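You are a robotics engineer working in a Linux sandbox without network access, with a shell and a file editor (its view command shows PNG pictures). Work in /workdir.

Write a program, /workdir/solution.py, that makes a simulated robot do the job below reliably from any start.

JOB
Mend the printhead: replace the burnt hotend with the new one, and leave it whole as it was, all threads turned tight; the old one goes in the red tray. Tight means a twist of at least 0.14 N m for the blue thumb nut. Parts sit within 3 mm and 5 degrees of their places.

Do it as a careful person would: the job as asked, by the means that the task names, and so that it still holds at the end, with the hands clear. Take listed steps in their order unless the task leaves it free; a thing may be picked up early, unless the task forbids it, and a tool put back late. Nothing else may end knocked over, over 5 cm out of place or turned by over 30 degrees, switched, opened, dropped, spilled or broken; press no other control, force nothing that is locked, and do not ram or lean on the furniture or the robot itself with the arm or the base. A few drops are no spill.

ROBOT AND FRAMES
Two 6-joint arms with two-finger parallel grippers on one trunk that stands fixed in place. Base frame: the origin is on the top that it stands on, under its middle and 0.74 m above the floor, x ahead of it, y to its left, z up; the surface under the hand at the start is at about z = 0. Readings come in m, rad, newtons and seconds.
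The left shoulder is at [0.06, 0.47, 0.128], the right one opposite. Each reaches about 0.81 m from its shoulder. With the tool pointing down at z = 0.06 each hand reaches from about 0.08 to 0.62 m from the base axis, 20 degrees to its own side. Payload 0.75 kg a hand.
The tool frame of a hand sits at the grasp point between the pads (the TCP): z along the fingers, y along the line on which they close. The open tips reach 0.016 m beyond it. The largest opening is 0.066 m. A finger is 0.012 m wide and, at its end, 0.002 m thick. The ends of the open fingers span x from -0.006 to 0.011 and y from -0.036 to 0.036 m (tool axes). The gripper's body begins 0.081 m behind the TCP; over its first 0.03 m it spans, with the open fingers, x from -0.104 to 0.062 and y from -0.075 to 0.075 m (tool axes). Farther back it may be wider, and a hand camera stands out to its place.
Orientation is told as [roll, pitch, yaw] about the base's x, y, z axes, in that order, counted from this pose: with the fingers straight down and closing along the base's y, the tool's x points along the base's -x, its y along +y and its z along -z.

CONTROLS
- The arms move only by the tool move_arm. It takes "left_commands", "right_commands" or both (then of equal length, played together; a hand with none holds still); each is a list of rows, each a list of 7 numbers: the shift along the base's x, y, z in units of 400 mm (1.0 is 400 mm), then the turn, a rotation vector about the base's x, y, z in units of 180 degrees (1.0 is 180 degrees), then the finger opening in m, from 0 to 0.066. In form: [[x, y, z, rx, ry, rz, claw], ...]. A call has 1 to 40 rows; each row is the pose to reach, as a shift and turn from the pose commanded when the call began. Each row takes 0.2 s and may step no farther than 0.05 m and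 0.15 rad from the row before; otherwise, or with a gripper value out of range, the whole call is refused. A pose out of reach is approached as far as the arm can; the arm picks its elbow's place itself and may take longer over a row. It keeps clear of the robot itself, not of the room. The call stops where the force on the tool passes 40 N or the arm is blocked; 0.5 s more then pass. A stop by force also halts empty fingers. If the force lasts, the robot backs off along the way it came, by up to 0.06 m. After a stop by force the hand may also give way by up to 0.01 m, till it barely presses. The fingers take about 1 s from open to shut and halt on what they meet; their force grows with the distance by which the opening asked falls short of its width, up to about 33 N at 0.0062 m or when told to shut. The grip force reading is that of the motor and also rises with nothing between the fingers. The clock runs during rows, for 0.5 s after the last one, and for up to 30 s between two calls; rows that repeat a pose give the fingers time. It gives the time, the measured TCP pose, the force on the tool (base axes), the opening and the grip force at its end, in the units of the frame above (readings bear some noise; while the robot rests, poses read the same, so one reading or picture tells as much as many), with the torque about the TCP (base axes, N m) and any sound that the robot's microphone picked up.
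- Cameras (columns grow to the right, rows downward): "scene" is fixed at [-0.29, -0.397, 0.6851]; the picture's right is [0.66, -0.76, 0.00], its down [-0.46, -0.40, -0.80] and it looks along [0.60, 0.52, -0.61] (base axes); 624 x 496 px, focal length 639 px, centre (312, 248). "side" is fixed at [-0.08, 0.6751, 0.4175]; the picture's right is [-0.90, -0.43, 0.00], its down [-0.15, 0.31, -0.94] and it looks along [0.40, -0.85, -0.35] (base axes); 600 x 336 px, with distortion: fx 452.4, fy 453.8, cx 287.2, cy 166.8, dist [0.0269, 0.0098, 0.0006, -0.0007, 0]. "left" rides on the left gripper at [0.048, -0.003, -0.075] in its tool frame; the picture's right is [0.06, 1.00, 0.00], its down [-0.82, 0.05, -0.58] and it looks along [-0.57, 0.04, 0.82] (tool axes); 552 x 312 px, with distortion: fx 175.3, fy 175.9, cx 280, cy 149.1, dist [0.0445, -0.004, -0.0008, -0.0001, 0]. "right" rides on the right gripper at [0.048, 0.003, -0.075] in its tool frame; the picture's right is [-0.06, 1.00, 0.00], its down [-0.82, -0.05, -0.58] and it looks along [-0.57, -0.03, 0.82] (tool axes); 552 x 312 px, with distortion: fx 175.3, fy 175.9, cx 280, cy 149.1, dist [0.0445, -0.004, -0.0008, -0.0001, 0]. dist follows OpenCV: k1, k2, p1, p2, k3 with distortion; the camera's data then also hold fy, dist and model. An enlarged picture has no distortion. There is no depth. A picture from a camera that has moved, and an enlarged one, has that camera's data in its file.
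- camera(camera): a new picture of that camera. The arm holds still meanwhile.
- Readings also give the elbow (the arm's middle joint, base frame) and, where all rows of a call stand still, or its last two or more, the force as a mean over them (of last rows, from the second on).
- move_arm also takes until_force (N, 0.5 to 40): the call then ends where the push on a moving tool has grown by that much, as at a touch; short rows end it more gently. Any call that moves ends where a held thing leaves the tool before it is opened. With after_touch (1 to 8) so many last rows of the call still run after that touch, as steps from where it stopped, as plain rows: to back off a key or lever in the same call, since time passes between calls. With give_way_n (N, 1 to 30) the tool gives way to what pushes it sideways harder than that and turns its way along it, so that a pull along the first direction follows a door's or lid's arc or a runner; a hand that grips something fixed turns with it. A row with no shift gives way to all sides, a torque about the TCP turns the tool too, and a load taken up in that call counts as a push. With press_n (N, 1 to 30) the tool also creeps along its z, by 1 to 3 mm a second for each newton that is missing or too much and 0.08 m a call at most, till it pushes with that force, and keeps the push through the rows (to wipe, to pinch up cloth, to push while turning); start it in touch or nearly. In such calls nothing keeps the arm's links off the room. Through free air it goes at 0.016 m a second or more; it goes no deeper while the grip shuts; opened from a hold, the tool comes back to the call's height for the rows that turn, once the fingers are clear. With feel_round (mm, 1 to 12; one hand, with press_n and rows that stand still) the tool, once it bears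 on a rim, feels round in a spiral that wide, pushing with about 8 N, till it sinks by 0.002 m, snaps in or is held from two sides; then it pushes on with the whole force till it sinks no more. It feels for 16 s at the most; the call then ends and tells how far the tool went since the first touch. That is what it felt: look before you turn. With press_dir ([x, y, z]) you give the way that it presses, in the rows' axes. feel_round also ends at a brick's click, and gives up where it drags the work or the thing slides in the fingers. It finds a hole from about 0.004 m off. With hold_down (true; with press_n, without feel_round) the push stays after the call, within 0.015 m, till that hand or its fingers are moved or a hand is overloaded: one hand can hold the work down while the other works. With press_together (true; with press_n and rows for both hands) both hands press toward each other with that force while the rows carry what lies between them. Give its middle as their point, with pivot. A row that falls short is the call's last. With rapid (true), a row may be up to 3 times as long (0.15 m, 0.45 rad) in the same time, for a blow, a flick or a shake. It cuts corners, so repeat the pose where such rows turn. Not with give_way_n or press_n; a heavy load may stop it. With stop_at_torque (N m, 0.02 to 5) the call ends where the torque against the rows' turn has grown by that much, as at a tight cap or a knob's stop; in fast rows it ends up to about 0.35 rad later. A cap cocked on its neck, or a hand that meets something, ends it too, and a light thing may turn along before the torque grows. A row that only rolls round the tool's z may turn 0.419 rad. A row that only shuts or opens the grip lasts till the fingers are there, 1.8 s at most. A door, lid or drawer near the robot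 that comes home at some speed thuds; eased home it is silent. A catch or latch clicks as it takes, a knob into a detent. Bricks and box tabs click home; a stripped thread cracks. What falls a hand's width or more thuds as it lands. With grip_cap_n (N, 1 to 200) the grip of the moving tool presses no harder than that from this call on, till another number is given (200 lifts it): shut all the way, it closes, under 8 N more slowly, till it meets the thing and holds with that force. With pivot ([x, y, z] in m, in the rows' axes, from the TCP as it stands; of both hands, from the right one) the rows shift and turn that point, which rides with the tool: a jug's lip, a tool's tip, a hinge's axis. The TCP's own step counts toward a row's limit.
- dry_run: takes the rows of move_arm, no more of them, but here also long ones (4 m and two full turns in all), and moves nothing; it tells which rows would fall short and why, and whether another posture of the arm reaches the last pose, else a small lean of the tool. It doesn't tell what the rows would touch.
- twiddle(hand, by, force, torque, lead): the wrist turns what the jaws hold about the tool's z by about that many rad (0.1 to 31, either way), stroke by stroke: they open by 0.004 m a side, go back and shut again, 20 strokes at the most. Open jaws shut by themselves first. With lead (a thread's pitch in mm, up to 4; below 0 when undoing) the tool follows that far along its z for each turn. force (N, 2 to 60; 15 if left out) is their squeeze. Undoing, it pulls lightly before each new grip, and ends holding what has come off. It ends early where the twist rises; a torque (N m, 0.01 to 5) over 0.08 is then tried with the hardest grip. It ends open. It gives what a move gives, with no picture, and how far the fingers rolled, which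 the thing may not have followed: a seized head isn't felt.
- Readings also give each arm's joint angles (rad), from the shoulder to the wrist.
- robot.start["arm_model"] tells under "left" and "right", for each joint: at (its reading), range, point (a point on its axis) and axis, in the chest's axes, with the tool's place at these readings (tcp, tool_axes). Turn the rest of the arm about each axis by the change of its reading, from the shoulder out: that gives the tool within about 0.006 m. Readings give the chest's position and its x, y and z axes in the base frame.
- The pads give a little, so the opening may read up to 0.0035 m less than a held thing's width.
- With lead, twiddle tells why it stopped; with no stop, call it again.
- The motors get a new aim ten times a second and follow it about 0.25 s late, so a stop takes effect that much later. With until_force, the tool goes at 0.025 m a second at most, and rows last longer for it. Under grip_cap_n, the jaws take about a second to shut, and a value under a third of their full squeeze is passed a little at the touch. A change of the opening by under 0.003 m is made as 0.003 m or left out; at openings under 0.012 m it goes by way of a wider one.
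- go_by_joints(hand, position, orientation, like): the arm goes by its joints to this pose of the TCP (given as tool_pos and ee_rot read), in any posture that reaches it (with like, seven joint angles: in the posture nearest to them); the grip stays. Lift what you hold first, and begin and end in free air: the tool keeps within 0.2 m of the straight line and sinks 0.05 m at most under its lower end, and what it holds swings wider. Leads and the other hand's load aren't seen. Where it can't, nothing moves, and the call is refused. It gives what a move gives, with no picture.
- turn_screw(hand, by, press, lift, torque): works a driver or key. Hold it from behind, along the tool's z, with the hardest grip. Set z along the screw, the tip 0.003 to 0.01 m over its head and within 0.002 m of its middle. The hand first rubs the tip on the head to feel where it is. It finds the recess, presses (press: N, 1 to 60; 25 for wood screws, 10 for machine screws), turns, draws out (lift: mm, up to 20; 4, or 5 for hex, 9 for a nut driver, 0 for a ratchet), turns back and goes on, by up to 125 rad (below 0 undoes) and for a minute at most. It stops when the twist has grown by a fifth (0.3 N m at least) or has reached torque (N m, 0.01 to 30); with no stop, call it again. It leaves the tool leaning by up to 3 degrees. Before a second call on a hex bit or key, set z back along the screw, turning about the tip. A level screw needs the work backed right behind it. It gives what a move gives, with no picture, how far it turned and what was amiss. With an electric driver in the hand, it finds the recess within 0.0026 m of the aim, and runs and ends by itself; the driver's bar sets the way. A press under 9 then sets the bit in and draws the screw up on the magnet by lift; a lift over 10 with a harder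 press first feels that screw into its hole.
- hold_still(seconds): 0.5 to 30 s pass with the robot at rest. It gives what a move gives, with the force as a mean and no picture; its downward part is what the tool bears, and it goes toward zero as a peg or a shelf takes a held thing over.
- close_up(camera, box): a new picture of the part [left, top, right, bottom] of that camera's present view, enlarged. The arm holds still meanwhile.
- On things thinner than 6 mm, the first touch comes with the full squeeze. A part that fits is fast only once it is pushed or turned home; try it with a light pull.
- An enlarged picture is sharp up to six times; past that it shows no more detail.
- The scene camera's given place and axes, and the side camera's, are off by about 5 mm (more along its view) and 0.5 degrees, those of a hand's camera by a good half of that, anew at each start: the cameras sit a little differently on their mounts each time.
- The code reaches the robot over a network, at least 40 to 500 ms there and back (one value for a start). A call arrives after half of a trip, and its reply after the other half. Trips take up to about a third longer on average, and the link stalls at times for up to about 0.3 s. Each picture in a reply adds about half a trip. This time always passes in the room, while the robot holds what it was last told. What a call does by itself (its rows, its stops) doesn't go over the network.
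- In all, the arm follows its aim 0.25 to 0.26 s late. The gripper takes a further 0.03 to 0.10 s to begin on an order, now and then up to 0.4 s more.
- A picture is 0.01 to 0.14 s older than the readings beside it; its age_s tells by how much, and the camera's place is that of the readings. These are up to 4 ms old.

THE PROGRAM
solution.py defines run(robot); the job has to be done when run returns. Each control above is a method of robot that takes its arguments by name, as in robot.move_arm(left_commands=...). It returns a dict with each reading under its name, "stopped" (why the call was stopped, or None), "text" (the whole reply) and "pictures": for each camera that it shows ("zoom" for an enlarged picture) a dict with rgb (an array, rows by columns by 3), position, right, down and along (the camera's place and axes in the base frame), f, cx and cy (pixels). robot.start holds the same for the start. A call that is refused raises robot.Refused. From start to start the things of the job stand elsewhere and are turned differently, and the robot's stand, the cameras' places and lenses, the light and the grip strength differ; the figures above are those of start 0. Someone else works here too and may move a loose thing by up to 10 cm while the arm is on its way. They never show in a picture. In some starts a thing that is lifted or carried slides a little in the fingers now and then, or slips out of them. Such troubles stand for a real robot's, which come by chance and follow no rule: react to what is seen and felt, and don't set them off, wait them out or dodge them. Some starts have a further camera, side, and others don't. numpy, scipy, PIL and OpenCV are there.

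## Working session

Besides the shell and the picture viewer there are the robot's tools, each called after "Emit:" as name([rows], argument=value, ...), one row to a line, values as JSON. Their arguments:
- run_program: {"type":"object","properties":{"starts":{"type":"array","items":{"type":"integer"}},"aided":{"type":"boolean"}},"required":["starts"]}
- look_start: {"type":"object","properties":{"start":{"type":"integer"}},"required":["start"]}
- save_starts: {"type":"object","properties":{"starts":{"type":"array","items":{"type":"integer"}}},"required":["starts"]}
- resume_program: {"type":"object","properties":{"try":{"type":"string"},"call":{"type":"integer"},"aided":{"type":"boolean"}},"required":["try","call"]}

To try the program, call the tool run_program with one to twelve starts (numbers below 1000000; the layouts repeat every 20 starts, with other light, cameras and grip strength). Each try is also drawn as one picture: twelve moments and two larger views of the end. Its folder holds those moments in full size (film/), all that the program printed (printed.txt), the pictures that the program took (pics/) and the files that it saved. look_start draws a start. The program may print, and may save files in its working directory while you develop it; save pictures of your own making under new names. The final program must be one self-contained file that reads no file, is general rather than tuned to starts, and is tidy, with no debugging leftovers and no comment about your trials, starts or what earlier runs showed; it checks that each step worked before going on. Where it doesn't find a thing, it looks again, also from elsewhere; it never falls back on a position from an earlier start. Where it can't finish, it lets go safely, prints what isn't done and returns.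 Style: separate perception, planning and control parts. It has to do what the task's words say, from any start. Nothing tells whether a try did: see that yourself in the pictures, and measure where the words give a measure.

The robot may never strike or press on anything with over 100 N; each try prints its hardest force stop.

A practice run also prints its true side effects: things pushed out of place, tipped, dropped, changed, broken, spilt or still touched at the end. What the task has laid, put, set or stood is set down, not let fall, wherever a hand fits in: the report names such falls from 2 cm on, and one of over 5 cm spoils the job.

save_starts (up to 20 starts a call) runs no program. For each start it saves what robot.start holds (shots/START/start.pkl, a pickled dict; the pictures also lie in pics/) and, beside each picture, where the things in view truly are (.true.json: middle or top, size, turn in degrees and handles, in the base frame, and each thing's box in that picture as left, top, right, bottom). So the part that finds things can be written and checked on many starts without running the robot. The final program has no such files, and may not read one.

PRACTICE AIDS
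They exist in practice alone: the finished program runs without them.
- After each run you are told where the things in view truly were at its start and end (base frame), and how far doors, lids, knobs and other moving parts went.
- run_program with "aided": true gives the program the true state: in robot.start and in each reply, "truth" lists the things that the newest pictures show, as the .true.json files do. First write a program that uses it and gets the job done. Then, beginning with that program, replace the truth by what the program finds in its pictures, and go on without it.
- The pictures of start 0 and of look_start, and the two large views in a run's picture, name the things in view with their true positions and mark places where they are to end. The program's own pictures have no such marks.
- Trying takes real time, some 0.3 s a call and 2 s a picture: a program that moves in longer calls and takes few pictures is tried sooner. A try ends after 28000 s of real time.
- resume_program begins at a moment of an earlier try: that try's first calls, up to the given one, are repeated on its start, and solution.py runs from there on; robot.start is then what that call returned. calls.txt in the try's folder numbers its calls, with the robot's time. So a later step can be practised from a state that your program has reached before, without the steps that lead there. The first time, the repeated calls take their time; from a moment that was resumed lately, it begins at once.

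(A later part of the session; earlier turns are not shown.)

```bash
cd /workdir; cat src/60_plan.py src/70_hand.py
```

```text
# ======================================================================================
# Planning: which hand takes a part how, where it goes, and the way there
# ======================================================================================

Stance = namedtuple("Stance", "cost frame")
Transfer = namedtuple("Transfer", "cost hand tool opening width", defaults=[None] * 4)

CRUISING_HEIGHT = 0.135
GREATEST_LEAN = 70 * DEG
FLATTEST_VIEW = 86 * DEG
JOINT_MARGINS = np.array([0.05, 0.15, 0.15, 0.15, 0.15, 0.15])
PITCHES = np.arange(-180, 180, 5) * DEG
YAWS = np.arange(0, 360, 30) * DEG

# Ways for open fingers to come round a part: a cost, the room that each leaves, and the angle
# by which they turn the part as they close. Only a round part on its side is taken askew.
Approach = namedtuple("Approach", "cost room skew")
JAW_ROOM = 7 * MM
APPROACHES = [Approach(0, JAW_ROOM, 0), Approach(1, 4 * MM, 0),
              *(Approach(skew / 15, JAW_ROOM + 0.3 * skew * MM, s * skew * DEG) for skew in (15, 30, 45) for s in BOTH)]


def opening_for(width, room=JAW_ROOM):
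    return min(width + 2 * room, FULL_OPENING)


class Planner:
    """A place is a pair: what it costs, and a pose of the part."""

    def __init__(self, bench, hands, scene_eye):
        self.bench, self.hands, self.scene_eye = bench, hands, scene_eye
        self.failed = []

    @staticmethod
    def _awkwardness(hand, tool, grace=0):
        """The cost of a lean and of a flat view from the hand's camera."""
        lean, view = np.arccos(np.clip([-tool[2, 2], -tool[2, :3] @ hand.mount[:3, 2]], -1, 1))
        if max(lean - GREATEST_LEAN, view - FLATTEST_VIEW) > grace * 10 * DEG:
            return np.inf
        return (lean / (45 * DEG)) ** 2 + 0.5 * (view / (45 * DEG)) ** 2

    @staticmethod
    def strain(hand, tool, grace=0):
        """The cost of a posture near the arm's limits, from the tool's pose up to the way out."""
        chain, cost = hand.chain, 0.0
        for rise in (0, max(CRUISING_HEIGHT + 0.04 - tool[2, 3], 0.05)):
            joints = chain.posture(shifted(tool, Z * rise))
            if joints is None:
                return np.inf
            points = chain.lay_out(joints)[1]
            stretch = np.linalg.norm(points[4] - points[1]) / chain.span
            margin = (chain.margins(joints - hand.offsets) / JOINT_MARGINS).min()
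            if stretch > 0.975 + 0.008 * grace or margin < 1 - 0.4 * grace or joints[4] < 0.35 - 0.07 * grace:
                return np.inf
            cost += (max(stretch - 0.8, 0) / 0.15) ** 2 + max(0.8 - joints[4], 0) + 0.2 * max(3 - margin, 0)
            cost += 0.02 * abs(joints[5])
        return cost

    def room(self, hand, joints, openings, ignored):
        """How much more room the arm has than it needs."""
        fingers, gripper, forearm, _, pedestal = hand.shape(joints, openings)
        things = [body for body in self.bench.bodies if body not in ignored]
        robot = [self.bench.trunk, pedestal, *hand.partner.shape(hand.partner.parking)]
        return min(gap([fingers], things) - 1.5 * MM, gap([gripper, forearm], things) - 8 * MM,
                   gap([fingers, gripper, forearm], robot) - 22 * MM)

    def _hindrance(self, hand, part, frame, tool, openings, grace):
        """The cost of a tight spot, of an arm that hides the part, and of a pose that has failed before."""
        joints = hand.chain.posture(tool)
        room = self.room(hand, joints, openings, [part])
        if room < -3 * MM * grace:
            return np.inf
        rays = part.at(frame).skin[::8] - self.scene_eye
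        ranges = np.linalg.norm(rays, axis=1)
        hidden = cast(hand.shape(joints, openings[:1]), self.scene_eye, rays / ranges[:, None])[0] < ranges
        failures = sum(np.all(np.abs(step_between(tool, other)) < slack(15, 12)) for other in self.failed)
        return 0.5 * max(1 - room / (8 * MM), 0) + max(-room / MM, 0) + 0.8 * hidden.mean() + 2 * failures

    def stance(self, hand, part, hold, openings, places, ceiling=np.inf, grace=0):
        """The best of the places for a hand that holds the part so and moves between the openings.

        With a grace of 1, it may go a little nearer to all limits than a plan may.
        """
        options = []
        for bias, place in places:
            for frame in part.alike(place):
                tool = frame @ inverse(hold)
                options.append((bias + self._awkwardness(hand, tool, grace), frame, tool))
        best = Stance(ceiling, None)
        for cost, frame, tool in sorted(options, key=lambda option: option[0]):
            if cost >= best.cost:
                break
            cost += self.strain(hand, tool, grace)
            if cost < best.cost:
                cost += self._hindrance(hand, part, frame, tool, openings, grace)
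                best = min(best, Stance(cost, frame), key=lambda stance: stance.cost)
        return best if best.frame is not None else Stance(np.inf, None)

    def place_for_load(self, hand, places):
        """The best pose among the places for what a hand holds, or None."""
        openings = hand.width, opening_for(hand.width)
        frames = (self.stance(hand, hand.held, hand.grasp, openings, places, grace=grace).frame for grace in (0, 1))
        return next((frame for frame in frames if frame is not None), None)

    def transfer(self, part, origin, places, pitches=PITCHES, approaches=APPROACHES, puts=None, grace=0):
        """The best way to take a part at origin so that it can be put at one of the places.

        puts keeps the costs of putting, for further calls with the same places.
        """
        puts, options = {} if puts is None else puts, []
        ends = [[(bias, frame) for bias, place in end for frame in part.alike(place)[:2]] for end in ([(0, origin)], places)]
        for hand, pitch, (rank, grip) in itertools.product(self.hands, pitches, enumerate(part.kind.grips)):
            unhold = inverse(hold_at(grip, pitch))
            take, put = (min((bias + self._awkwardness(hand, frame @ unhold, grace) for bias, frame in end),
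                             default=np.inf) for end in ends)
            options += [(take + put + rank + approach.cost, rank + approach.cost, (hand, pitch, grip), approach)
                        for approach in approaches if part.lies_round(origin) or not approach.skew]
        best = Transfer(np.inf)
        for floor, bias, way, approach in sorted(options, key=lambda option: option[0]):
            if floor >= best.cost:
                break
            hand, pitch, grip = way
            hold, shut, opening = hold_at(grip, pitch), grip.width - 2 * MM, opening_for(grip.width, approach.room)
            start = turned_about(origin, carry(origin, Z * grip.height), Z * approach.skew)
            take = self.stance(hand, part, hold, (shut, opening), [(bias, start)], best.cost - puts.get(way, 0), grace)
            if take.frame is not None:
                if way not in puts:
                    puts[way] = self.stance(hand, part, hold, (shut, opening_for(grip.width)), places).cost
                if take.cost + puts[way] < best.cost:
                    best = Transfer(take.cost + puts[way], hand, take.frame @ inverse(hold), opening, grip.width)
        return best

    def free_places(self, part, rotations, most=8):
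        """Places for a part on the board or before it: clear of all else, in sight, and near the printhead."""
        bench, board = self.bench, self.bench.board
        others = [body for body in bench.bodies if body not in (part, board, bench.table)]
        blocking = [*others, Body("fittings", [*BOARD[1:], *BOARD_EDGES], board.pose)]
        spots = []
        for x, y in itertools.product(np.arange(BOARD_X[0] - 90, BOARD_X[1], 12), np.arange(*BOARD_Y, 12)):
            before_board = x < BOARD_X[0]
            ground = carry(board.pose, np.array([x, y, 0]) * MM - Z * BOARD_THICKNESS * before_board)
            sight = ground - self.scene_eye
            cost = np.linalg.norm((ground - 0.3 * part.position - 0.7 * bench.stand.position)[:2]) / 0.15
            cost += 0.3 * before_board + (cast(others, self.scene_eye, unit(sight)[None])[0][0] < np.linalg.norm(sight))
            if bench.new in bench.loose and part is not bench.new:
                cost += max(1 - np.linalg.norm(ground - bench.new.position) / 0.15, 0) * 2
            if min(body.distance([ground + Z * 4 * MM]) for body in blocking) > 0.02:
                spots += [(cost, ground, 0.022), (cost + 1, ground, 0.012)]
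        chosen, grounds = [], []
        for cost, ground, room in sorted(spots, key=lambda spot: spot[0]):
            if len(grounds) < most and all(np.linalg.norm(ground - other) > 0.06 for other in grounds):
                frames = [part.resting(board.pose[:3, :3] @ rotation, ground) for rotation in rotations]
                free = [(cost, frame) for frame in frames if gap([part.at(frame)], blocking) > room]
                chosen, grounds = chosen + free, grounds + [ground] * bool(free)
        return chosen

    def tray_places(self, part):
        floor = self.bench.tray.position + Z * TRAY_FLOOR
        return [(0, part.resting(turn(Z * yaw) @ LYING, floor)) for yaw in YAWS]

    def stopovers(self, part, rest, goals):
        """Free places for a part that lies in the given way, dearer the worse it goes on to a goal."""
        yaws = YAWS[:1] if part.stands_round(pose(rotation=rest)) else YAWS[:12 // part.kind.spins or 12]
        places = self.free_places(part, [turn(Z * yaw) @ rest for yaw in yaws], most=16)
        puts = {}
        return [(cost + min(2 * self.transfer(part, frame, goals, PITCHES, APPROACHES[:1], puts).cost, 30), frame)
                for cost, frame in places]

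    def lookouts(self, hand):
        """Poses from which the hand's camera looks straight down on its half of the bench."""
        poses = []
        for x, side_ways in ((0.28, 0.10), (0.22, 0.33), (0.36, 0.30)):
            tools = [pose(X * x + hand.outward * side_ways + Z * 0.24,
                          turn(Z * yaw) @ swing(FINGERS_DOWN @ hand.mount[:3, 2], -Z) @ FINGERS_DOWN) for yaw in YAWS]
            cost, tool = min(((self.strain(hand, tool), tool) for tool in tools), key=lambda option: option[0])
            poses += [tool] * int(cost < np.inf and self._passes(hand, hand.chain.posture(tool)))
        return poses

    def route(self, hand, target):
        """The joints' way to a pose: straight up, across above all things, and straight down."""
        start = hand.joints + hand.offsets
        for height, vias in itertools.product(CRUISING_HEIGHT + np.array([0, 0.04]), ([], [hand.home])):
            up, over = (shifted(tool, Z * max(height - hand.bottom(tool), 0)) for tool in (hand.tool, target))
            rise, above = hand.chain.line(start, up), hand.chain.posture(over)
            if rise is None or above is None:
                continue
            across = [joints for a, b in zip([rise[-1], *vias], [*vias, above]) for joints in hand.chain.sweep(a, b)]
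            descent = hand.chain.line(above, target)
            if descent is not None and all(self._passes(hand, joints) for joints in across[::2]):
                return [*rise, *across, *descent]
        raise Trouble("there is no free way for the arm")

    def _passes(self, hand, joints):
        tool = hand.chain.forward(joints)
        return hand.bottom(tool) > CRUISING_HEIGHT - 0.012 and self.room(hand, joints, (hand.width,), []) > 0


# ======================================================================================
# Control, part 1: one arm
# ======================================================================================

class Hand:
    """One arm with its gripper. Poses given to it and by it are the true ones.

    A joint sags below its aim, and sticks until the aim leads it by a dead band; the sag is
    learnt from each free move. Its reading is off by an offset that each look measures anew.
    """

    DEAD_BAND = np.array([4.5, 9.5, 5, 1, 1, 3]) * 1e-3
    SCATTER = np.array([1.5, 3, 3.5, 2.5, 3, 3]) * 1e-3

    def __init__(self, robot, side):
        self.robot, self.side, self.partner = robot, side, None
        self.chain = Chain(robot.start, side)
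        self.offsets, self.seen_at = np.zeros(6), None
        self.sag = np.array([0, 15, 9, 0, 0, 0]) * 1e-3
        self.held = self.grasp = None
        self.opening, self.idle_torques = FULL_OPENING, []
        self.read(robot.start)
        self.aim, self.aim_known = self.joints.copy(), False
        self.mount, self.calibrated = inverse(self.tool) @ Picture(robot.start["pictures"][side]).read_pose, False
        self.roll_sign = -np.sign(self.chain.axes[5] @ self.chain.tool[:3, 2])
        self.outward = Y * np.sign(self.chain.points[0, 1])
        self.parking, self.home = (self.chain.posture(pose(X * 0.22 + self.outward * side_ways + Z * 0.25, FINGERS_DOWN))
                                   for side_ways in (0.40, 0.15))

    def read(self, reply):
        side = self.side
        angles = np.array(reply[f"{side}_joint angles"])[Chain.MOVING]
        tool, jacobian = self.chain.jacobian(angles)
        self.joints = angles + np.linalg.pinv(jacobian[:3]) @ (reply[f"{side}_tool_pos"] - tool[:3, 3])
        self.width = reply[f"{side}_width"]
        self.torque = -tool[:3, 2] @ reply[f"{side}_torque"]
        if self.held:
            self.held.pose = self.tool @ self.grasp

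    @property
    def tool(self):
        return self.chain.forward(self.joints + self.offsets)

    @property
    def load(self):
        return [self.held] if self.held else []

    def shape(self, joints=None, openings=()):
        """Fingers, gripper, forearm, upper arm and pedestal, as they are now unless told otherwise."""
        tool, points, _ = self.chain.lay_out(self.joints + self.offsets if joints is None else joints)
        fingers = finger_shape(*np.round(openings or [self.width], 4))
        return [Body("fingers", fingers, tool), Body("gripper", GRIPPER, tool),
                *(Body("arm", ARM_LINK, pose(points[a], swing(Z, points[b] - points[a]))) for a, b in ((4, 2), (2, 1))),
                Body("pedestal", PEDESTAL, pose(points[0] * [1, 1, 0]))]

    def bottom(self, tool):
        """The height of the lowest point of the hand and its load at that pose."""
        motion = tool @ inverse(self.tool)
        return min(body.at(motion @ body.pose).bottom for body in (*self.shape()[:2], *self.load))

    def doubt(self):
        """How far off the believed pose may be, in mm and degrees."""
        if self.seen_at is None:
            return 12, 3
        moved = np.linalg.norm((self.joints - self.seen_at)[:5])
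        return min(1 + 8 * moved, 12), min(0.4 + 2 * moved, 3)

    def correct(self, tool, load_seen):
        """Takes in where a look found the tool, and what it holds."""
        self.offsets = self.chain.solve(tool, self.joints + self.offsets) - self.joints
        self.seen_at = self.joints.copy()
        if self.held:
            self.grasp = squared(inverse(tool) @ self.held.pose) if load_seen else self.grasp
            self.held.pose = tool @ self.grasp

    def take(self, part):
        """Notes that the fingers have closed on a part, and so have brought it to their middle."""
        grasp = squared(inverse(self.tool) @ part.pose)
        self.held, self.grasp = part, shifted(grasp, -Y * grasp[1, 3])
        part.pose = self.tool @ self.grasp

    def order(self, control, **arguments):
        try:
            reply = getattr(self.robot, control)(**arguments)
        except self.robot.Refused as refusal:
            raise Trouble(f"the robot refused a move: {refusal}") from refusal
        self.read(reply)
        self.partner.read(reply)
        return reply

    def play(self, aims, **options):
        """Runs through the aims; raises Trouble if the arm ends early."""
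        for first in range(0, len(aims), 40):
            start = self.chain.forward(self.aim)
            steps = [step_between(start, self.chain.forward(aim)) for aim in aims[first:first + 40]]
            rows = [[*map(float, step[:3] / 0.4), *map(float, step[3:] / np.pi), float(self.opening)] for step in steps]
            reply = self.order("move_arm", **{f"{self.side}_commands": rows}, **options)
            self.aim = np.array(aims[first:first + 40][-1])
            if reply["stopped"] or any("out of reach" in key for key in reply):
                for hand in (self, self.partner) if reply["stopped"] else (self,):
                    hand.aim, hand.aim_known = hand.joints.copy(), False
                raise Trouble(f"the arm stopped: {reply['stopped'] or 'out of reach'}")

    def jump(self, target):
        """Goes through free air by the joints, which also makes the aim known exactly."""
        aim = self.chain.solve(target, self.joints + self.offsets) - self.offsets - self.sag
        command = self.chain.forward(aim)
        angles = Rotation.from_matrix(command[:3, :3] @ FINGERS_DOWN).as_euler("xyz")
        self.order("go_by_joints", hand=self.side, position=command[:3, 3].tolist(), orientation=angles.tolist(),
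                   like=np.insert(aim, 2, 0).tolist())
        self.aim, self.aim_known = aim, True

    def follow(self, path, free=True):
        """Leads the joints along a path. A free move is one in which the hand touches nothing."""
        path = np.array([self.joints + self.offsets, *path]) - self.offsets
        ways = np.clip(np.diff(path, axis=0) / 0.0005, -1, 1)
        self.play(path - self.sag + self.DEAD_BAND * np.r_[ways[:1], ways])
        if free and self.aim_known:
            crept = np.abs(self.joints - path[0]) > 0.003
            way = np.where(np.abs(ways[-1]) == 1, ways[-1], np.sign(self.joints - path[0]) * crept)
            self.sag += 0.7 * np.abs(way) * (self.joints - self.aim + self.DEAD_BAND * way - self.sag)

    def move(self, *targets, stride=0.02, free=True):
        """Goes through the targets in straight lines."""
        path = [self.joints + self.offsets]
        for target in targets:
            line = self.chain.line(path[-1], target, stride)
            if line is None:
                raise Trouble("a pose is out of reach")
            path += line
        self.follow(path[1:], free)

    def steer(self, target, tolerance, tries=8):
        """Closes in on a near target, moving only those joints that are likely to help."""
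        for _ in range(tries):
            tool, jacobian = self.chain.jacobian(self.joints + self.offsets)
            error, effect = step_between(tool, target) / tolerance, jacobian / tolerance[:, None]
            if np.abs(error).max() < 1:
                return
            options = []
            for chosen in map(np.array, itertools.product((0, 1), repeat=6)):
                used = effect * chosen
                change = np.linalg.solve(used.T @ used + np.eye(6) / 0.02 ** 2, used.T @ error)
                cost = np.sum((effect @ change - error) ** 2) + np.sum((used * self.SCATTER) ** 2) / 2
                options.append((cost if chosen.any() else np.inf, change))
            self.follow([self.joints + self.offsets + min(options, key=lambda option: option[0])[1]])

    @property
    def roll(self):
        """The last joint's aim, counted anticlockwise as seen from behind the tool."""
        return self.aim[5] * self.roll_sign

    def roll_to(self, angle, stride=0.4):
        """Turns the tool about what its pads hold, with the three light joints of the wrist."""
        tool, jacobian = self.chain.jacobian(self.aim)
        sway = np.linalg.pinv(tool[:3, :2].T @ jacobian[:3, 3:5])
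        pivot = self.grasp[:3, 3] if self.held else PADS
        aims = []
        for roll in np.linspace(self.roll, angle, int(abs(angle - self.roll) / stride) + 2)[1:]:
            back = pivot - turn(Z * (self.roll - roll)) @ pivot
            aims.append(np.r_[self.aim[:3], self.aim[3:5] + sway @ back[:2], roll * self.roll_sign])
        self.play(aims)
        if self.opening > 0 and len(aims) > 2:
            self.idle_torques.append(abs(self.torque))

    @property
    def twist(self):
        """The torque that resists a clockwise roll, less the joint's own friction."""
        return self.torque - np.mean(self.idle_torques)

    def open(self, opening):
        self.held = self.grasp = None
        self.opening = opening
        self.play([self.aim])

    def shut(self, force):
        self.opening = 0.0
        self.play([self.aim], grip_cap_n=force)
```

```bash
cd /workdir; cat src/80_work.py src/90_job.py
```

```text
# ======================================================================================
# Control, part 2: handling parts
# ======================================================================================

FINE = slack(0.6, 0.8, 1.3)
COARSE = slack(1.5, 1.5, 1.5)
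FULL_ROLL = 2.95
HARDEST_GRIP = 200
TIGHT = 0.14
EMPTY = 8 * MM


class Worker:
    """Picks and puts, with a look before and after each contact."""

    def __init__(self, robot):
        self.hands = left, right = Hand(robot, "left"), Hand(robot, "right")
        left.partner, right.partner = right, left
        self.eyes = Eyes(robot, self.hands)
        self.bench = self.planner = None

    def get_ready(self):
        for hand in self.hands:
            hand.jump(hand.chain.forward(hand.parking))
        self.bench = self.eyes.survey()
        self.planner = Planner(self.bench, self.hands, self.eyes.scene_camera[:3, 3])

    def holder(self, part):
        return next((hand for hand in self.hands if hand.held is part), None)

    # ---- knowing where things are

    def park(self, hand):
        parking = hand.chain.forward(hand.parking)
        if np.linalg.norm((hand.tool - parking)[:3, 3]) > 0.04:
            hand.follow(self.planner.route(hand, parking))
        if not hand.aim_known:
            hand.jump(parking)

    def withdraw(self, hand):
        """Parks an empty hand; one with a load only rises over all things."""
        if not hand.held:
            return self.park(hand)
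        hand.move(shifted(hand.tool, Z * max(CRUISING_HEIGHT - hand.bottom(hand.tool), 0)), stride=0.008, free=False)
        if not hand.aim_known:
            hand.jump(hand.tool)

    def knows(self, part):
        return part in self.bench.bodies or self.holder(part) is not None

    def take_stock(self, built_in_too=False):
        """With both hands out of the way, makes sure where each part is."""
        bench = self.bench
        for hand in self.hands:
            self.withdraw(hand)
        for part in bench.loose + bench.built_in * built_in_too:
            if not self.eyes.still_there(part):
                bench.remove(part)
        for part in bench.parts:
            if not (self.knows(part) or self.seek(part) or part is bench.burnt):
                raise Trouble(f"the {part.name} is not in sight")

    def seek(self, part):
        """Looks for a lost part with the scene camera, then from above with each hand's."""
        if part.kind.seats and self.eyes.find_seated(part):
            return True
        for _ in range(2):
            if self.eyes.find(part, self.eyes.shoot(self.eyes.scene_view())):
                return True
            for hand in self.hands:
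                self.park(hand)
        for hand in self.hands:
            for lookout in self.planner.lookouts(hand):
                if not (hand.held or self.knows(part)):
                    self.travel(hand, lookout)
                    self.glance(hand)
                    self.eyes.find(part, self.eyes.shoot(self.eyes.hand_view(hand)))
            self.park(hand)
        return self.knows(part)

    # ---- moving by sight

    def travel(self, hand, target):
        self.park(hand.partner)
        if not hand.calibrated:
            self.calibrate(hand)
        hand.follow(self.planner.route(hand, target))

    def calibrate(self, hand):
        """Learns the hand's camera and its joints' offsets from high over the board."""
        opening, hand.opening = hand.opening, 0.045
        over = self.bench.stand.position + hand.outward * 0.13 + [0.03, 0, 0.16]
        hand.follow(self.planner.route(hand, pose(over, FINGERS_DOWN)))
        self.eyes.calibrate(hand)
        self.eyes.look(hand)
        hand.opening = opening

    def glance(self, hand, *part_and_leeway):
        """A look that the work can do without; tells whether all showed as expected."""
        try:
            self.eyes.look(hand, *part_and_leeway)
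        except Trouble:
            return False
        return True

    def align(self, hand, target, looks=3):
        """Looks at the held part and steers in turn, till a look finds the hand at target()."""
        for _ in range(looks):
            self.eyes.look(hand, hand.held)
            if np.all(np.abs(step_between(hand.tool, target())) < 1.3 * FINE):
                return
            hand.steer(target(), FINE)

    # ---- taking

    def reach_for(self, hand, part, tool, opening):
        """Brings the open fingers round a part; tool is their pose for it as it is now believed."""
        planned, pads = part.pose, carry(tool, PADS)
        leeway = BUILT_IN if part in self.bench.built_in else LEANING

        def over(height):
            if angle_between(planned[:3, 2], part.axis) > 30 * DEG:
                raise Trouble(f"the {part.name} does not lie as it seemed to")
            swivelled = turned_about(tool, pads, Z * step_between(planned, part.pose)[5])
            return shifted(swivelled, carry(part.pose @ inverse(planned), pads) - pads + Z * height)

        hand.opening = opening
        self.travel(hand, over(0.045))
        self.eyes.look(hand, part, leeway)
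        hand.move(over(0.035), over(0.005), stride=0.008)
        self.eyes.look(hand, part, leeway)
        hand.steer(over(0), COARSE)

    def grip(self, hand, part, width, force=None):
        opening = hand.opening
        hand.shut(force or part.kind.squeeze)
        if abs(hand.width - width + 1 * MM) > 2.5 * MM:
            hand.open(opening)
            raise Trouble(f"the fingers did not close on the {part.name}")

    def lift(self, hand, part):
        """Takes up a gripped part and sees how it sits in the fingers."""
        height = part.kind.entries[0] + 0.015 if part in self.bench.built_in else 0.02
        hand.take(part)
        self.bench.remove(part)
        hand.move(shifted(hand.tool, Z * height), stride=0.006, free=False)
        self.eyes.look(hand, part)

    def pick(self, part, places, pitches=PITCHES, grace=0):
        """Takes a part up in a way that suits one of the places; tells the hand, if there is a way."""
        plan = self.planner.transfer(part, part.pose, places, pitches, grace=grace)
        if plan.hand:
            try:
                self.reach_for(plan.hand, part, plan.tool, plan.opening)
                self.grip(plan.hand, part, plan.width)
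                self.lift(plan.hand, part)
            except Trouble:
                self.planner.failed.append(plan.tool)
                raise
        return plan.hand

    def fetch(self, part, places, pitches=PITCHES):
        """Gets a part into a hand so that it can go to one of places(); lays it anew if need be."""
        for _ in range(5):
            if not self.knows(part):
                raise Trouble(f"the {part.name} is not in sight")
            hand = self.holder(part) or self.pick(part, places(), pitches)
            if hand and self.planner.place_for_load(hand, places()) is not None:
                return hand
            self.lay_anew(part, places())
            self.take_stock()
        raise Trouble(f"the {part.name} can't be taken in a way that suits")

    def lay_anew(self, part, goals):
        """Puts a part on the board in the handiest way that can be reached from how it is now."""
        for rest in part.kind.rests:
            places = self.planner.stopovers(part, rest, goals)
            hand = self.holder(part) or self.pick(part, places) or self.pick(part, places, grace=1)
            if hand and self.planner.place_for_load(hand, places) is not None:
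                return self.set_down(hand, self.bench.board, places)
        raise Trouble(f"neither hand can move the {part.name}")

    # ---- putting

    def bring_over(self, hand, base, places, height):
        """Carries the held part to that height over the best of the places; tells the way down."""
        part = hand.held
        frame = self.planner.place_for_load(hand, places)
        if frame is None:
            raise Trouble(f"the {part.name} can't be put down as it is held")
        seat, grasp = inverse(base.pose) @ frame, hand.grasp

        def aim(rise):
            if hand.width < EMPTY:
                raise Trouble(f"the {part.name} slipped out")
            if np.any(np.abs(step_between(grasp, hand.grasp)) > slack(5, 10)):
                raise Trouble(f"the {part.name} slid in the fingers")
            return shifted(base.pose @ seat @ inverse(hand.grasp), Z * rise)

        def over(rise):
            twist = step_between(base.pose @ seat, part.pose)[5] if part.stands_round(frame) else 0
            return turned_about(aim(rise), (base.pose @ seat)[:3, 3], Z * twist)

        self.travel(hand, aim(height + 0.022))
        self.glance(hand, part)
        hand.move(over(height + 0.012), over(height), stride=0.006)
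        return over

    def release(self, hand, group):
        """Opens the fingers and takes them away upward."""
        group.append(hand.held)
        hand.open(opening_for(hand.width))
        hand.move(shifted(hand.tool, Z * 0.035), stride=0.008)

    def set_down(self, hand, base, places):
        part = hand.held
        over = self.bring_over(hand, base, places, 0.03)
        if base in self.bench.loose and not self.eyes.still_there(base):
            raise Trouble(f"the {base.name} is not where it was expected")
        for height, stride in ((0.006, 0.006), (-0.002, 0.002)):
            hand.move(over(height), stride=stride, free=height > 0)
            self.glance(hand, part)
        self.release(hand, self.bench.loose)
        self.glance(hand, part, LEANING)

    def put_aside(self, part):
        def places():
            return self.planner.free_places(part, [turn(Z * yaw) for yaw in YAWS[:6:3]])

        if part in self.bench.nuts and part in self.bench.built_in:
            self.unscrew(part)
        self.set_down(self.fetch(part, places), self.bench.board, places())

    def scrap(self, part):
        def places():
            return self.planner.tray_places(part)

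        self.set_down(self.fetch(part, places), self.bench.tray, places())

    def ease_past(self, hand, over, entry, passed):
        """Lowers the held part past a rim; till passed(), circles it on the rim under a light push."""
        part = hand.held
        for _ in range(3):
            hand.move(over(entry + 3 * MM), stride=0.003, free=False)
            self.align(hand, lambda: over(entry + 3 * MM))
            for radius in np.array([0, 1.2, 2, 3]) * MM:
                pushed = over(entry - 5 * MM)
                circle = [shifted(pushed, turn(Z * angle) @ X * radius) for angle in YAWS[::2].tolist() * 2 if radius]
                hand.move(*circle, pushed, stride=0.004 if radius else 0.002, free=False)
                self.eyes.look(hand, part)
                if passed():
                    return
        raise Trouble(f"the {part.name} catches on its way in")

    def build_in(self, part):
        def seats():
            return [(0, seat) for seat in self.bench.seats(part)]

        hand = self.fetch(part, seats)
        over = self.bring_over(hand, self.bench.stand, seats(), part.kind.entries[0] + 0.012)
        self.eyes.look(hand, part)
        for entry in part.kind.entries:
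            self.ease_past(hand, over, entry, lambda: self.bench.rise(part) < entry - 2.5 * MM)
        hand.move(over(-3 * MM), stride=0.002, free=False)
        self.eyes.look(hand, part)
        if self.bench.rise(part) > SEATED:
            raise Trouble(f"the {part.name} does not go home")
        self.release(hand, self.bench.built_in)
        self.eyes.look(hand, part, BUILT_IN)

    # ---- the thumb nuts

    def centre_on(self, hand, nut):
        """Sets the open fingers round a nut on its stud, whatever the wrist's roll."""
        self.eyes.look(hand, nut, BUILT_IN)
        tool = pose(nut.position, self.bench.stand.pose[:3, :3]) @ inverse(hold_at(NUT_GRIP, 0))
        hand.steer(turned_about(tool, nut.position, Z * step_between(tool, hand.tool)[5]), slack(1, 1, 1.3))

    def reach_for_nut(self, nut, roll):
        """Brings the better placed hand round a nut on its stud, with the wrist at that roll."""
        frame = pose(nut.position, self.bench.stand.pose[:3, :3])
        hand, tool = self.planner.transfer(nut, frame, [(0, frame)], [0])[1:3]
        if hand is None:
            raise Trouble("neither hand reaches the thumb nut")
        twist = 0.9 * roll - hand.roll_sign * hand.chain.posture(tool)[5]
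        self.reach_for(hand, nut, turned_about(tool, nut.position, Z * twist), opening_for(NUT_GRIP.width))
        hand.roll_to(roll)
        return hand

    def unscrew(self, nut):
        """Turns a nut off its stud, stroke by stroke, and takes it up."""
        hand = self.reach_for_nut(nut, -FULL_ROLL)
        for _ in range(14):
            self.centre_on(hand, nut)
            height = self.bench.rise(nut)
            self.grip(hand, nut, NUT_GRIP.width)
            hand.roll_to(FULL_ROLL)
            if height > 5 * MM and self.comes_off(hand, nut):
                return self.lift(hand, nut)
            hand.open(opening_for(NUT_GRIP.width))
            hand.roll_to(-FULL_ROLL)
        raise Trouble("the thumb nut does not come off")

    def comes_off(self, hand, nut):
        """Pulls lightly at a gripped nut, and sees whether it follows."""
        self.eyes.look(hand, nut, BUILT_IN)
        before, start = self.bench.rise(nut), hand.tool
        hand.move(shifted(start, Z * 4 * MM), free=False)
        self.eyes.look(hand, nut, BUILT_IN)
        if self.bench.rise(nut) > before + 1.2 * MM:
            return True
        hand.move(start, free=False)
        return False

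    def start_thread(self, nut):
        """Sets a nut on a free stud and gives it a first turn under a light push; tells the hand."""
        def seats():
            return [(0, seat) for seat in self.bench.seats(nut)]

        def on_stud(play):
            return self.bench.off_centre(nut) < play and self.bench.rise(nut) < entry + 0.3 * MM

        hand, entry = self.fetch(nut, seats, [0]), nut.kind.entries[0]
        over = self.bring_over(hand, self.bench.stand, seats(), entry + 0.009)
        for _ in range(4):
            hand.roll_to(FULL_ROLL)
            self.eyes.look(hand, nut)
            self.ease_past(hand, over, entry, lambda: on_stud(1 * MM))
            hand.roll_to(-FULL_ROLL)
            self.eyes.look(hand, nut)
            if on_stud(1.6 * MM):
                hand.open(opening_for(NUT_GRIP.width))
                self.bench.built_in.append(nut)
                return hand
            hand.move(shifted(hand.tool, Z * 0.012), free=False)
        raise Trouble("the thumb nut does not stay on its stud")

    def screw_on(self, nut):
        """Runs a nut down its stud, till two strokes in a row have found it tight."""
        hand = self.reach_for_nut(nut, FULL_ROLL) if nut in self.bench.built_in else self.start_thread(nut)
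        tight_strokes = 0
        for stroke in range(15):
            hand.roll_to(FULL_ROLL)
            self.centre_on(hand, nut)
            near_seat = self.bench.rise(nut) < 2.2 * MM
            self.grip(hand, nut, NUT_GRIP.width, HARDEST_GRIP if near_seat else nut.kind.squeeze)
            if stroke >= 3 and self.bench.rise(nut) > 5.3 * MM and self.comes_off(hand, nut):
                self.lift(hand, nut)
                raise Trouble("the thumb nut did not take its thread")
            twist = self.wind(hand, 0.12 if tight_strokes else 0.25 if near_seat else 1.5)
            hand.open(opening_for(NUT_GRIP.width))
            tight_strokes = tight_strokes + 1 if near_seat and twist > 1.1 * TIGHT else 0
            if tight_strokes == 2:
                return self.bench.tight.append(nut)
        raise Trouble("the thumb nut does not get tight")

    @staticmethod
    def wind(hand, step):
        """One clockwise stroke in steps, till the twist is ample or the fingers slip; tells the twist."""
        twists = [0]
        for roll in np.linspace(FULL_ROLL, -FULL_ROLL, round(2 * FULL_ROLL / step) + 1)[1:]:
            hand.roll_to(roll)
            twists.append(hand.twist)
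            if twists[-1] > 1.6 * TIGHT or min(twists[-1 - round(0.5 / step):]) > 0.75 * TIGHT:
                break
        return max(twists)

    # ---- getting out of trouble

    def back_off(self, hand):
        """Takes a hand up and away, with its load; one that can't be made out is laid down."""
        if hand.held and hand.width < EMPTY:
            hand.held = None
        if not hand.held and hand.opening == 0:
            hand.open(opening_for(hand.width))
        self.withdraw(hand)
        if hand.held and not self.glance(hand, hand.held):
            self.lay_anew(hand.held, [])

    def recover(self):
        for hand in self.hands:
            self.back_off(hand)
        self.eyes.resurvey()

    def let_go(self):
        """Sets down what is held, where that can still be done, and takes the hands away."""
        for hand in self.hands:
            with contextlib.suppress(Trouble):
                if hand.held:
                    self.lay_anew(hand.held, [])
            with contextlib.suppress(Trouble):
                self.back_off(hand)


# ======================================================================================
# The job
# ======================================================================================

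Step = namedtuple("Step", "words action part")
MOST_STEPS = 32


def steps_left(worker):
    """The steps still to take, in their order, as follows from the bench."""
    bench = worker.bench
    in_the_way = [] if bench.seated(bench.new) else [*bench.nuts, bench.cover]
    if not in_the_way and not bench.seated(bench.cover):
        in_the_way = bench.nuts
    steps = [*(Step("take off the {}", worker.put_aside, part) for part in in_the_way if part not in bench.loose),
             *(Step("lay the {} in the tray", worker.scrap, part) for part in [bench.burnt] if not bench.in_tray(part)),
             *(Step("fit the {}", worker.build_in, part) for part in (bench.new, bench.cover) if not bench.seated(part)),
             *(Step("screw a {} tight", worker.screw_on, nut) for nut in bench.nuts if nut not in bench.tight)]
    return sorted(steps, key=lambda step: not worker.knows(step.part))


def work(worker):
    """Takes step after step; tells whether a last look at every part found none left."""
    troubled = False
    for _ in range(MOST_STEPS):
        try:
            if worker.bench is None:
                worker.get_ready()
            elif troubled:
                worker.recover()
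            worker.take_stock(built_in_too=troubled or not steps_left(worker))
            steps, troubled = steps_left(worker), False
            if not steps:
                return True
            steps[0].action(steps[0].part)
        except Trouble as trouble:
            print(f"Trouble: {trouble}.")
            troubled = True
    return False


def run(robot):
    worker = Worker(robot)
    if work(worker):
        print("The hotend is replaced, the cover is on and both nuts are tight.")
    elif worker.bench is None:
        print("Nothing is done: the printhead was not found.")
    else:
        worker.let_go()
        print("Not done:", "; ".join(step.words.format(step.part.name) for step in steps_left(worker)) or "the last check")
```

```bash
cd /workdir; cat src/40_fitting.py
```

```text
# ======================================================================================
# Perception, part 1: pictures, and fitting shapes to the edges in them
# ======================================================================================

def tones(rgb):
    """Two colour ratios and the brightness, as logarithms: their steps ignore the light."""
    level = np.log(np.asarray(rgb, np.float32) + 12)
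    return np.stack([level[..., 0] - level[..., 1], level[..., 2] - level[..., 1],
                     0.5 * level.mean(axis=-1)], axis=-1)


PAINT_TONES = tones(list(PAINTS.values()))
EDGE_TONES = PAINT_TONES * [0.65, 0.65, 1]  # Shade and light from the other side dull a paint at its edge.
EDGE_YIELD = np.array([0.6 if name in ("burnt", "soot") else 1 for name in PAINTS])  # These mirror what is near.


class Picture:
    """A picture without lens distortion, and the place that was read for its camera."""

    def __init__(self, data):
        self.focal = np.array([data["f"], data.get("fy", data["f"])], float)
        self.centre = np.array([data["cx"], data["cy"]], float) - 0.5
        self.rgb = np.ascontiguousarray(data["rgb"])
        self.size = np.array(self.rgb.shape[1::-1])
        self.corners = np.array([(0, 0), self.size - 1], float)
        if "dist" in data:
            lens = np.r_[np.c_[np.diag(self.focal), self.centre], [[0, 0, 1]]], np.array(data["dist"], float)
            maps = cv2.initUndistortRectifyMap(*lens, None, lens[0], self.rgb.shape[1::-1], cv2.CV_32FC1)
            self.rgb = cv2.remap(self.rgb, *maps, cv2.INTER_LINEAR, borderMode=cv2.BORDER_REPLICATE)
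            self.corners = cv2.undistortPoints(self.corners[:, None], *lens, P=lens[0])[:, 0].clip(0, self.size - 1)
        axes = np.array([data["right"], data["down"], data["along"]]).T
        self.read_pose = pose(data["position"], Rotation.from_matrix(axes).as_matrix())
        self.smooth = cv2.GaussianBlur(self.rgb.astype(np.float32), (0, 0), 0.7)

    def project(self, camera, points):
        local = carry(inverse(camera), points)
        depth = np.maximum(local[..., 2:], 1e-4)
        return local[..., :2] / depth * self.focal + self.centre, depth[..., 0]

    def rays(self, camera, pixels):
        flat = (np.asarray(pixels, float) - self.centre) / self.focal
        local = np.concatenate([flat, np.ones_like(flat[..., :1])], axis=-1)
        return local / np.linalg.norm(local, axis=-1, keepdims=True) @ camera[:3, :3].T

    def shows(self, pixels, margin=0.0):
        return np.all((pixels >= self.corners[0] + margin) & (pixels <= self.corners[1] - margin), axis=-1)

    def sample(self, pixels):
        pixels = pixels.astype(np.float32)
        return cv2.remap(self.smooth, pixels[..., 0], pixels[..., 1], cv2.INTER_LINEAR,
                         borderMode=cv2.BORDER_REPLICATE)


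class View:
    """Pictures from one place of a camera; the blinds are bodies that only hide things from it."""

    def __init__(self, name, pictures, camera, blinds=()):
        self.name, self.pictures, self.pose, self.blinds = name, pictures, np.array(camera), list(blinds)

    @property
    def position(self):
        return self.pose[:3, 3].copy()


class Outline:
    """Points on the bodies' visible edges in one picture, and where the picture has them."""

    SPACING = 6.0
    CHOICES = 3

    def __init__(self, view, picture, bodies, others=()):
        self.view, self.picture, self.bodies = view, picture, bodies
        found = [self._along_edges(body, number, solid) for number, body in enumerate(bodies)
                 for solid in body.solids if solid.error < ROUGH]
        self.local, self.owner, self.paint, self.error, self.pixels, self.normals = map(np.concatenate, zip(*found))
        self._keep_visible([*bodies, *others, *view.blinds])

    def __len__(self):
        return len(self.owner)

    def _along_edges(self, body, number, solid):
        camera = self.view.pose
        eye = carry(inverse(body.pose), self.view.position)
        ends = solid.corners[solid.edges]
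        facing = np.einsum("efk,ek->ef", solid.edge_normals, eye - ends[:, 0]) > 0
        ends = ends[facing[:, 0] != facing[:, 1]]
        _, depth = self.picture.project(camera, carry(body.pose, ends))
        lengths = np.linalg.norm(ends[:, 1] - ends[:, 0], axis=1)
        counts = np.minimum(lengths * self.picture.focal[0] / np.maximum(depth.mean(axis=1), 0.05)
                            / self.SPACING, 300)
        total = np.r_[0, np.cumsum(counts)]
        marks = np.arange(0.5, total[-1])
        edge = np.searchsorted(total, marks) - 1
        span = ends[edge, 1] - ends[edge, 0]
        local = ends[edge, 0] + span * ((marks - total[edge]) / counts[edge])[:, None]
        pixels, depth = self.picture.project(camera, carry(body.pose, local))
        ahead, _ = self.picture.project(camera, carry(body.pose, local + 1e-3 * span))
        normals = (ahead - pixels)[:, ::-1] * [1, -1]
        normals /= np.linalg.norm(normals, axis=1, keepdims=True) + 1e-12
        keep = self.picture.shows(pixels, 4) & (depth > 0.02)
        labels = (np.full(keep.sum(), value) for value in (number, solid.paint, solid.error))
        return local[keep], *labels, pixels[keep], normals[keep]

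    def _keep_visible(self, scene):
        """Keeps the points that nothing hides and that part two paints of some contrast."""
        eye = self.view.position
        offsets = np.array([0, -0.5, 0.5, -2.0, 2.0])[:, None, None] * self.normals
        rays = self.picture.rays(self.view.pose, (self.pixels + offsets).reshape(-1, 2))
        ranges, paints, _ = (values.reshape(5, -1) for values in cast(scene, eye, rays))
        self.ranges = np.linalg.norm(self.points() - eye, axis=1)
        self.sides = paints[1:3].T
        contrast = np.linalg.norm(PAINT_TONES[paints[2]] - PAINT_TONES[paints[1]], axis=1)
        by_robot = (paints == PAINT["robot"]).any(axis=0) & (self.paint != PAINT["robot"])
        keep = ((ranges[0] > self.ranges - 0.3 * MM) & (contrast > 0.2) & ~by_robot
                & (paints[1] == paints[3]) & (paints[2] == paints[4])
                & (paints[1:3] == self.paint).any(axis=0) & (paints != PAINT["nothing"]).all(axis=0))
        for name in ("local", "owner", "paint", "error", "pixels", "normals", "sides", "ranges"):
            setattr(self, name, getattr(self, name)[keep])

    def points(self):
        frames = np.array([body.pose for body in self.bodies])[self.owner]
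        return np.einsum("nij,nj->ni", frames[:, :3, :3], self.local) + frames[:, :3, 3]

    def belongs_to(self, bodies):
        return np.array([body in bodies for body in self.bodies])[self.owner]

    def _rate(self, before, after):
        """Up to 1: how well the tones on both sides of each point fit its two paints.

        Where these differ in colour, that is enough, since a shadow may undo the step in brightness.
        """
        first, second = np.moveaxis(EDGE_TONES[self.sides], 1, 0)[:, :, None]
        step, wanted = after - before, second - first
        colourful = np.linalg.norm(wanted[..., :2], axis=-1) > 0.3
        agreement = np.maximum(self._agreement(step, wanted),
                               self._agreement(step[..., :2], wanted[..., :2]) * colourful)
        off_colour = sum(np.minimum(self._off_colour(seen, own), self._off_colour(seen, (first + second) / 2))
                         for seen, own in ((before, first), (after, second)))
        return np.tanh(1.5 * agreement - 3 * off_colour)

    @staticmethod
    def _agreement(step, wanted):
        size = np.linalg.norm(wanted, axis=-1) + 1e-6
        along = (step * wanted).sum(axis=-1) / size
        across = np.sqrt(np.maximum((step ** 2).sum(axis=-1) - along ** 2, 0))
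        return (along - 0.3 * across) / np.minimum(size, 0.5)

    @staticmethod
    def _off_colour(seen, wanted):
        """How far a colour is from all that shade and gloss can make of a paint."""
        seen, wanted = seen[..., :2], wanted[..., :2]
        share = np.clip((seen * wanted).sum(axis=-1) / ((wanted ** 2).sum(axis=-1) + 1e-6), 0.5, 1.6)
        return np.maximum(np.linalg.norm(seen - share[..., None] * wanted, axis=-1) - 0.2, 0)

    def rate_turns(self, turns):
        """How well the outline fits if the camera is in truth turned by each of the turns."""
        camera = self.view.pose
        local = np.einsum("ni,kij->nkj", self.picture.rays(camera, self.pixels), turns @ camera[:3, :3])
        pixels = local[..., :2] / local[..., 2:] * self.picture.focal + self.picture.centre
        before, after = (tones(self.picture.sample(pixels + k * self.normals[:, None])) for k in (-2.5, 2.5))
        return (np.maximum(self._rate(before, after), 0) * self.picture.shows(pixels, 3)).sum(axis=0)

    def scan(self, reach):
        """Rates each offset across each edge by how well its colours fit the two paints."""
        self.offsets = np.arange(-reach, reach + 1)
        steps = np.arange(-reach - 2, reach + 3)[None, :, None]
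        line = self.pixels[:, None] + steps * self.normals[:, None]
        tangent = self.normals[:, None, ::-1] * [1, -1]
        colours = sum(self.picture.sample(line + k * tangent) for k in (-1.2, 0, 1.2)) / 3
        seen = tones(colours)
        before, after = (seen[:, :-4] + seen[:, 1:-3]) / 2, (seen[:, 3:-1] + seen[:, 4:]) / 2
        self.rating = self._rate(before, after)
        self.rating[~self.picture.shows(line[:, 2:-2], 1)] = 0
        self.slope = np.linalg.norm(colours[:, 3:-1] - colours[:, 1:-3], axis=-1)

    def pick_candidates(self):
        """The few best edges on each scan line, to a fraction of a pixel."""
        left, here, right = self.slope[:, :-2], self.slope[:, 1:-1], self.slope[:, 2:]
        peak = (here > left) & (here >= right) & (self.rating[:, 1:-1] > 0.3)
        merit = np.where(peak, self.rating[:, 1:-1], 0)
        exact = self.offsets[1:-1] + 0.5 * (right - left) / np.maximum(2 * here - left - right, 1e-6)
        best = np.argsort(-merit, axis=1)[:, :self.CHOICES]
        self.merit = np.take_along_axis(merit, best, axis=1)
        self.found = np.where(self.merit > 0, np.take_along_axis(exact, best, axis=1), 1e4)

    def noise(self):
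        """The misfit in pixels that a good match has, from picture and shape together."""
        return np.hypot(0.5, self.error * self.picture.focal[0] / self.ranges)

    def misfit(self, tolerance=0.0):
        """Each point's distance from its likeliest edge, and the weight that this deserves."""
        pixels, _ = self.picture.project(self.view.pose, self.points())
        gaps = self.found - ((pixels - self.pixels) * self.normals).sum(axis=1)[:, None]
        width = np.maximum(tolerance, 1.5 * self.noise())[:, None]
        trust = self.merit / (1 + (gaps / width) ** 2) ** 2
        rows, choice = np.arange(len(gaps)), trust.argmax(axis=1)
        return gaps[rows, choice], trust[rows, choice]

    def on_edge(self):
        return np.abs(self.misfit()[0]) < 2 * self.noise() + 0.5 * MM * self.picture.focal[0] / self.ranges

    def effect(self, pivot):
        """How fast each point crosses its edge in the picture as it shifts, or turns about pivot."""
        points = self.points()
        local = carry(inverse(self.view.pose), points)
        flat = self.normals * self.picture.focal / local[:, 2:]
        depthwise = -(flat * local[:, :2]).sum(axis=1) / local[:, 2]
        gradient = np.c_[flat, depthwise] @ self.view.pose[:3, :3].T
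        return np.c_[gradient, np.cross(points - pivot, gradient)]


class Fit:
    """Moves views and bodies until the bodies' edges lie on those in the pictures.

    free tells what may move, and by how much; riders tells which bodies move along with it.
    """

    REDUNDANCY = 6.0

    def __init__(self, views, bodies, free, riders=()):
        self.views, self.bodies, self.free, self.riders = views, list(bodies), free, dict(riders)
        self.travel, self.outlines = {}, []

    def run(self, reaches):
        """reaches: how far from the expected edges to search in each round, in metres."""
        for reach in reaches:
            self._trace(reach)
            for share in (0.6, 0.4, 0.25, 0.15, 0.1):
                self._improve(share)
        return self

    def search(self, view, spread):
        """Turns a camera to where its first picture fits best, for a start far off."""
        riders = self.riders.get(view, [])
        outline = Outline(view, view.pictures[0], [body for body in self.bodies if body not in riders], riders)
        if len(outline):
            grid = list(itertools.product(np.linspace(-spread, spread, 15), repeat=3))
            turns = Rotation.from_rotvec(grid).as_matrix()
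            ratings = np.concatenate([outline.rate_turns(part) for part in np.array_split(turns, 8)])
            self._move(view, np.r_[0, 0, 0, grid[ratings.argmax()]])
        return self

    def _trace(self, reach):
        self.outlines = list(filter(len, (Outline(view, picture, self.bodies)
                                          for view in self.views for picture in view.pictures)))
        for outline in self.outlines:
            pixels = reach * outline.picture.focal[0] / np.median(outline.ranges)
            outline.scan(int(np.clip(pixels, 3, 80)))
            outline.pick_candidates()

    def _improve(self, share):
        """One robust Gauss-Newton step."""
        limits = np.concatenate(list(self.free.values()))
        normal = np.diag(1 / np.maximum(limits, 1e-8) ** 2)
        pull = -normal @ np.concatenate([self.travel.setdefault(thing, np.zeros(6)) for thing in self.free])
        for outline in self.outlines:
            gaps, trust = outline.misfit(share * outline.offsets[-1])
            rows = np.zeros((len(gaps), len(limits)))
            for k, thing in enumerate(self.free):
                moved = outline.belongs_to([thing, *self.riders.get(thing, ())]) * 1.0 - (thing is outline.view)
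                if moved.any():
                    rows[:, 6 * k:6 * k + 6] = outline.effect(thing.position) * moved[:, None]
            weight = trust / outline.noise() ** 2 / self.REDUNDANCY
            normal += rows.T @ (rows * weight[:, None])
            pull += rows.T @ (weight * gaps)
        for thing, step in zip(self.free, np.linalg.solve(normal, pull).reshape(-1, 6)):
            self.travel[thing] += step
            self._move(thing, step)

    def _move(self, thing, step):
        motion = nudged(pose(thing.position), step) @ pose(-thing.position)
        for moved in {thing, *self.riders.get(thing, ())}:
            moved.pose = motion @ moved.pose

    def support(self, bodies, view=None):
        """How many of these bodies' edge points lie on a real edge, and how many of them should."""
        good = total = 0
        for outline in self.outlines:
            if view in (None, outline.view):
                mine = outline.belongs_to(bodies)
                good += np.sum(mine & outline.on_edge())
                total += EDGE_YIELD[outline.paint[mine]].sum()
        return int(good), int(total)

    def confirms(self, bodies, share=0.45):
        return Match(*self.support(bodies), None).holds(share)


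class Match(namedtuple("Match", "good total pose")):
    """A fitted pose, with how many of its edge points lie on real edges."""

    @property
    def merit(self):
        return self.good - 0.45 * self.total

    def holds(self, share=0.45):
        return self.good >= max(12, share * self.total)


class Evidence:
    """For each pixel, how much better each paint explains it than a known scene does."""

    STRIDE = 2
    SPREAD = np.array([0.16, 0.16, 0.28])

    def __init__(self, view, scene):
        self.view, self.picture = view, view.pictures[0]
        colours = self.picture.smooth[::self.STRIDE, ::self.STRIDE]
        self.pixels = np.indices(colours.shape[:2])[::-1].transpose(1, 2, 0) * self.STRIDE
        rays = self.picture.rays(view.pose, self.pixels.reshape(-1, 2))
        self.ranges, paints, _ = (values.reshape(colours.shape[:2])
                                  for values in cast([*scene, *view.blinds], view.position, rays))
        board = colours[paints == PAINT["board"]]
        if len(board) > 200:
            colours = colours * (PAINTS["board"] / np.median(board, axis=0))
        offsets = (tones(colours) - PAINT_TONES[:, None, None]) / (self.SPREAD * self._leeway())
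        self.match = np.exp(-0.5 * (offsets ** 2).sum(axis=-1))
        known = np.take_along_axis(self.match, paints[None], axis=0)
        self.gain = (self.match - np.maximum(known, 0.25)) * ~np.isin(paints, (PAINT["robot"], PAINT["nothing"]))

    @staticmethod
    def _leeway():
        """Strong colours vary more with the light than greys do."""
        strength = np.linalg.norm(PAINT_TONES[:, :2], axis=1)
        return (1 + strength[:, None] * [1, 1, 0.3])[:, None, None]

    def patches(self, paint, most, radius):
        """The rays to the largest unexplained patches of a paint that a ball of that radius could hold."""
        mask = cv2.morphologyEx((self.gain[PAINT[paint]] > 0.1).astype(np.uint8), cv2.MORPH_CLOSE, np.ones((2, 2)))
        _, _, stats, middles = cv2.connectedComponentsWithStats(mask)
        areas, middles = stats[1:, cv2.CC_STAT_AREA], middles[1:]
        ranges = self.ranges[tuple(middles.astype(int).T[::-1])]
        greatest = 3 * np.pi * (radius / ranges * self.picture.focal[0] / self.STRIDE) ** 2
        largest = [k for k in np.argsort(-areas) if 5 <= areas[k] <= greatest[k]][:most]
        return self.picture.rays(self.view.pose, middles[largest] * self.STRIDE)

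    def rate(self, bodies, middle, radius, shifts, paint="nothing"):
        """For each shift, the area (m^2) that bodies would explain within radius of middle.

        What is left of the paint round about counts against them.
        """
        eye, across = self.view.position, np.linspace(-radius, radius, 25)
        axes = swing(Z, middle - eye)[:, :2]
        rays = middle - eye + np.array(list(itertools.product(across, across))) @ axes.T
        rays /= np.linalg.norm(rays, axis=1, keepdims=True)
        ranges, paints, owners = cast(bodies, eye, rays)
        hit = owners >= 0
        ranges[~hit], paints[~hit] = np.linalg.norm(middle - eye), PAINT[paint]
        pixels, _ = self.picture.project(self.view.pose, eye + rays * ranges[:, None] + shifts[:, None])
        column, row = np.moveaxis(np.clip(pixels, 0, self.picture.size - 1).astype(int) // self.STRIDE, -1, 0)
        gain = self.gain[paints, row, column] * self.picture.shows(pixels)
        explained = gain * (hit & (ranges < self.ranges[row, column] + 5 * MM))
        left_over = np.maximum(gain, 0) * ~hit * (paint != "nothing")
        return (explained - 0.5 * left_over).sum(axis=1) * (across[1] - across[0]) ** 2
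```

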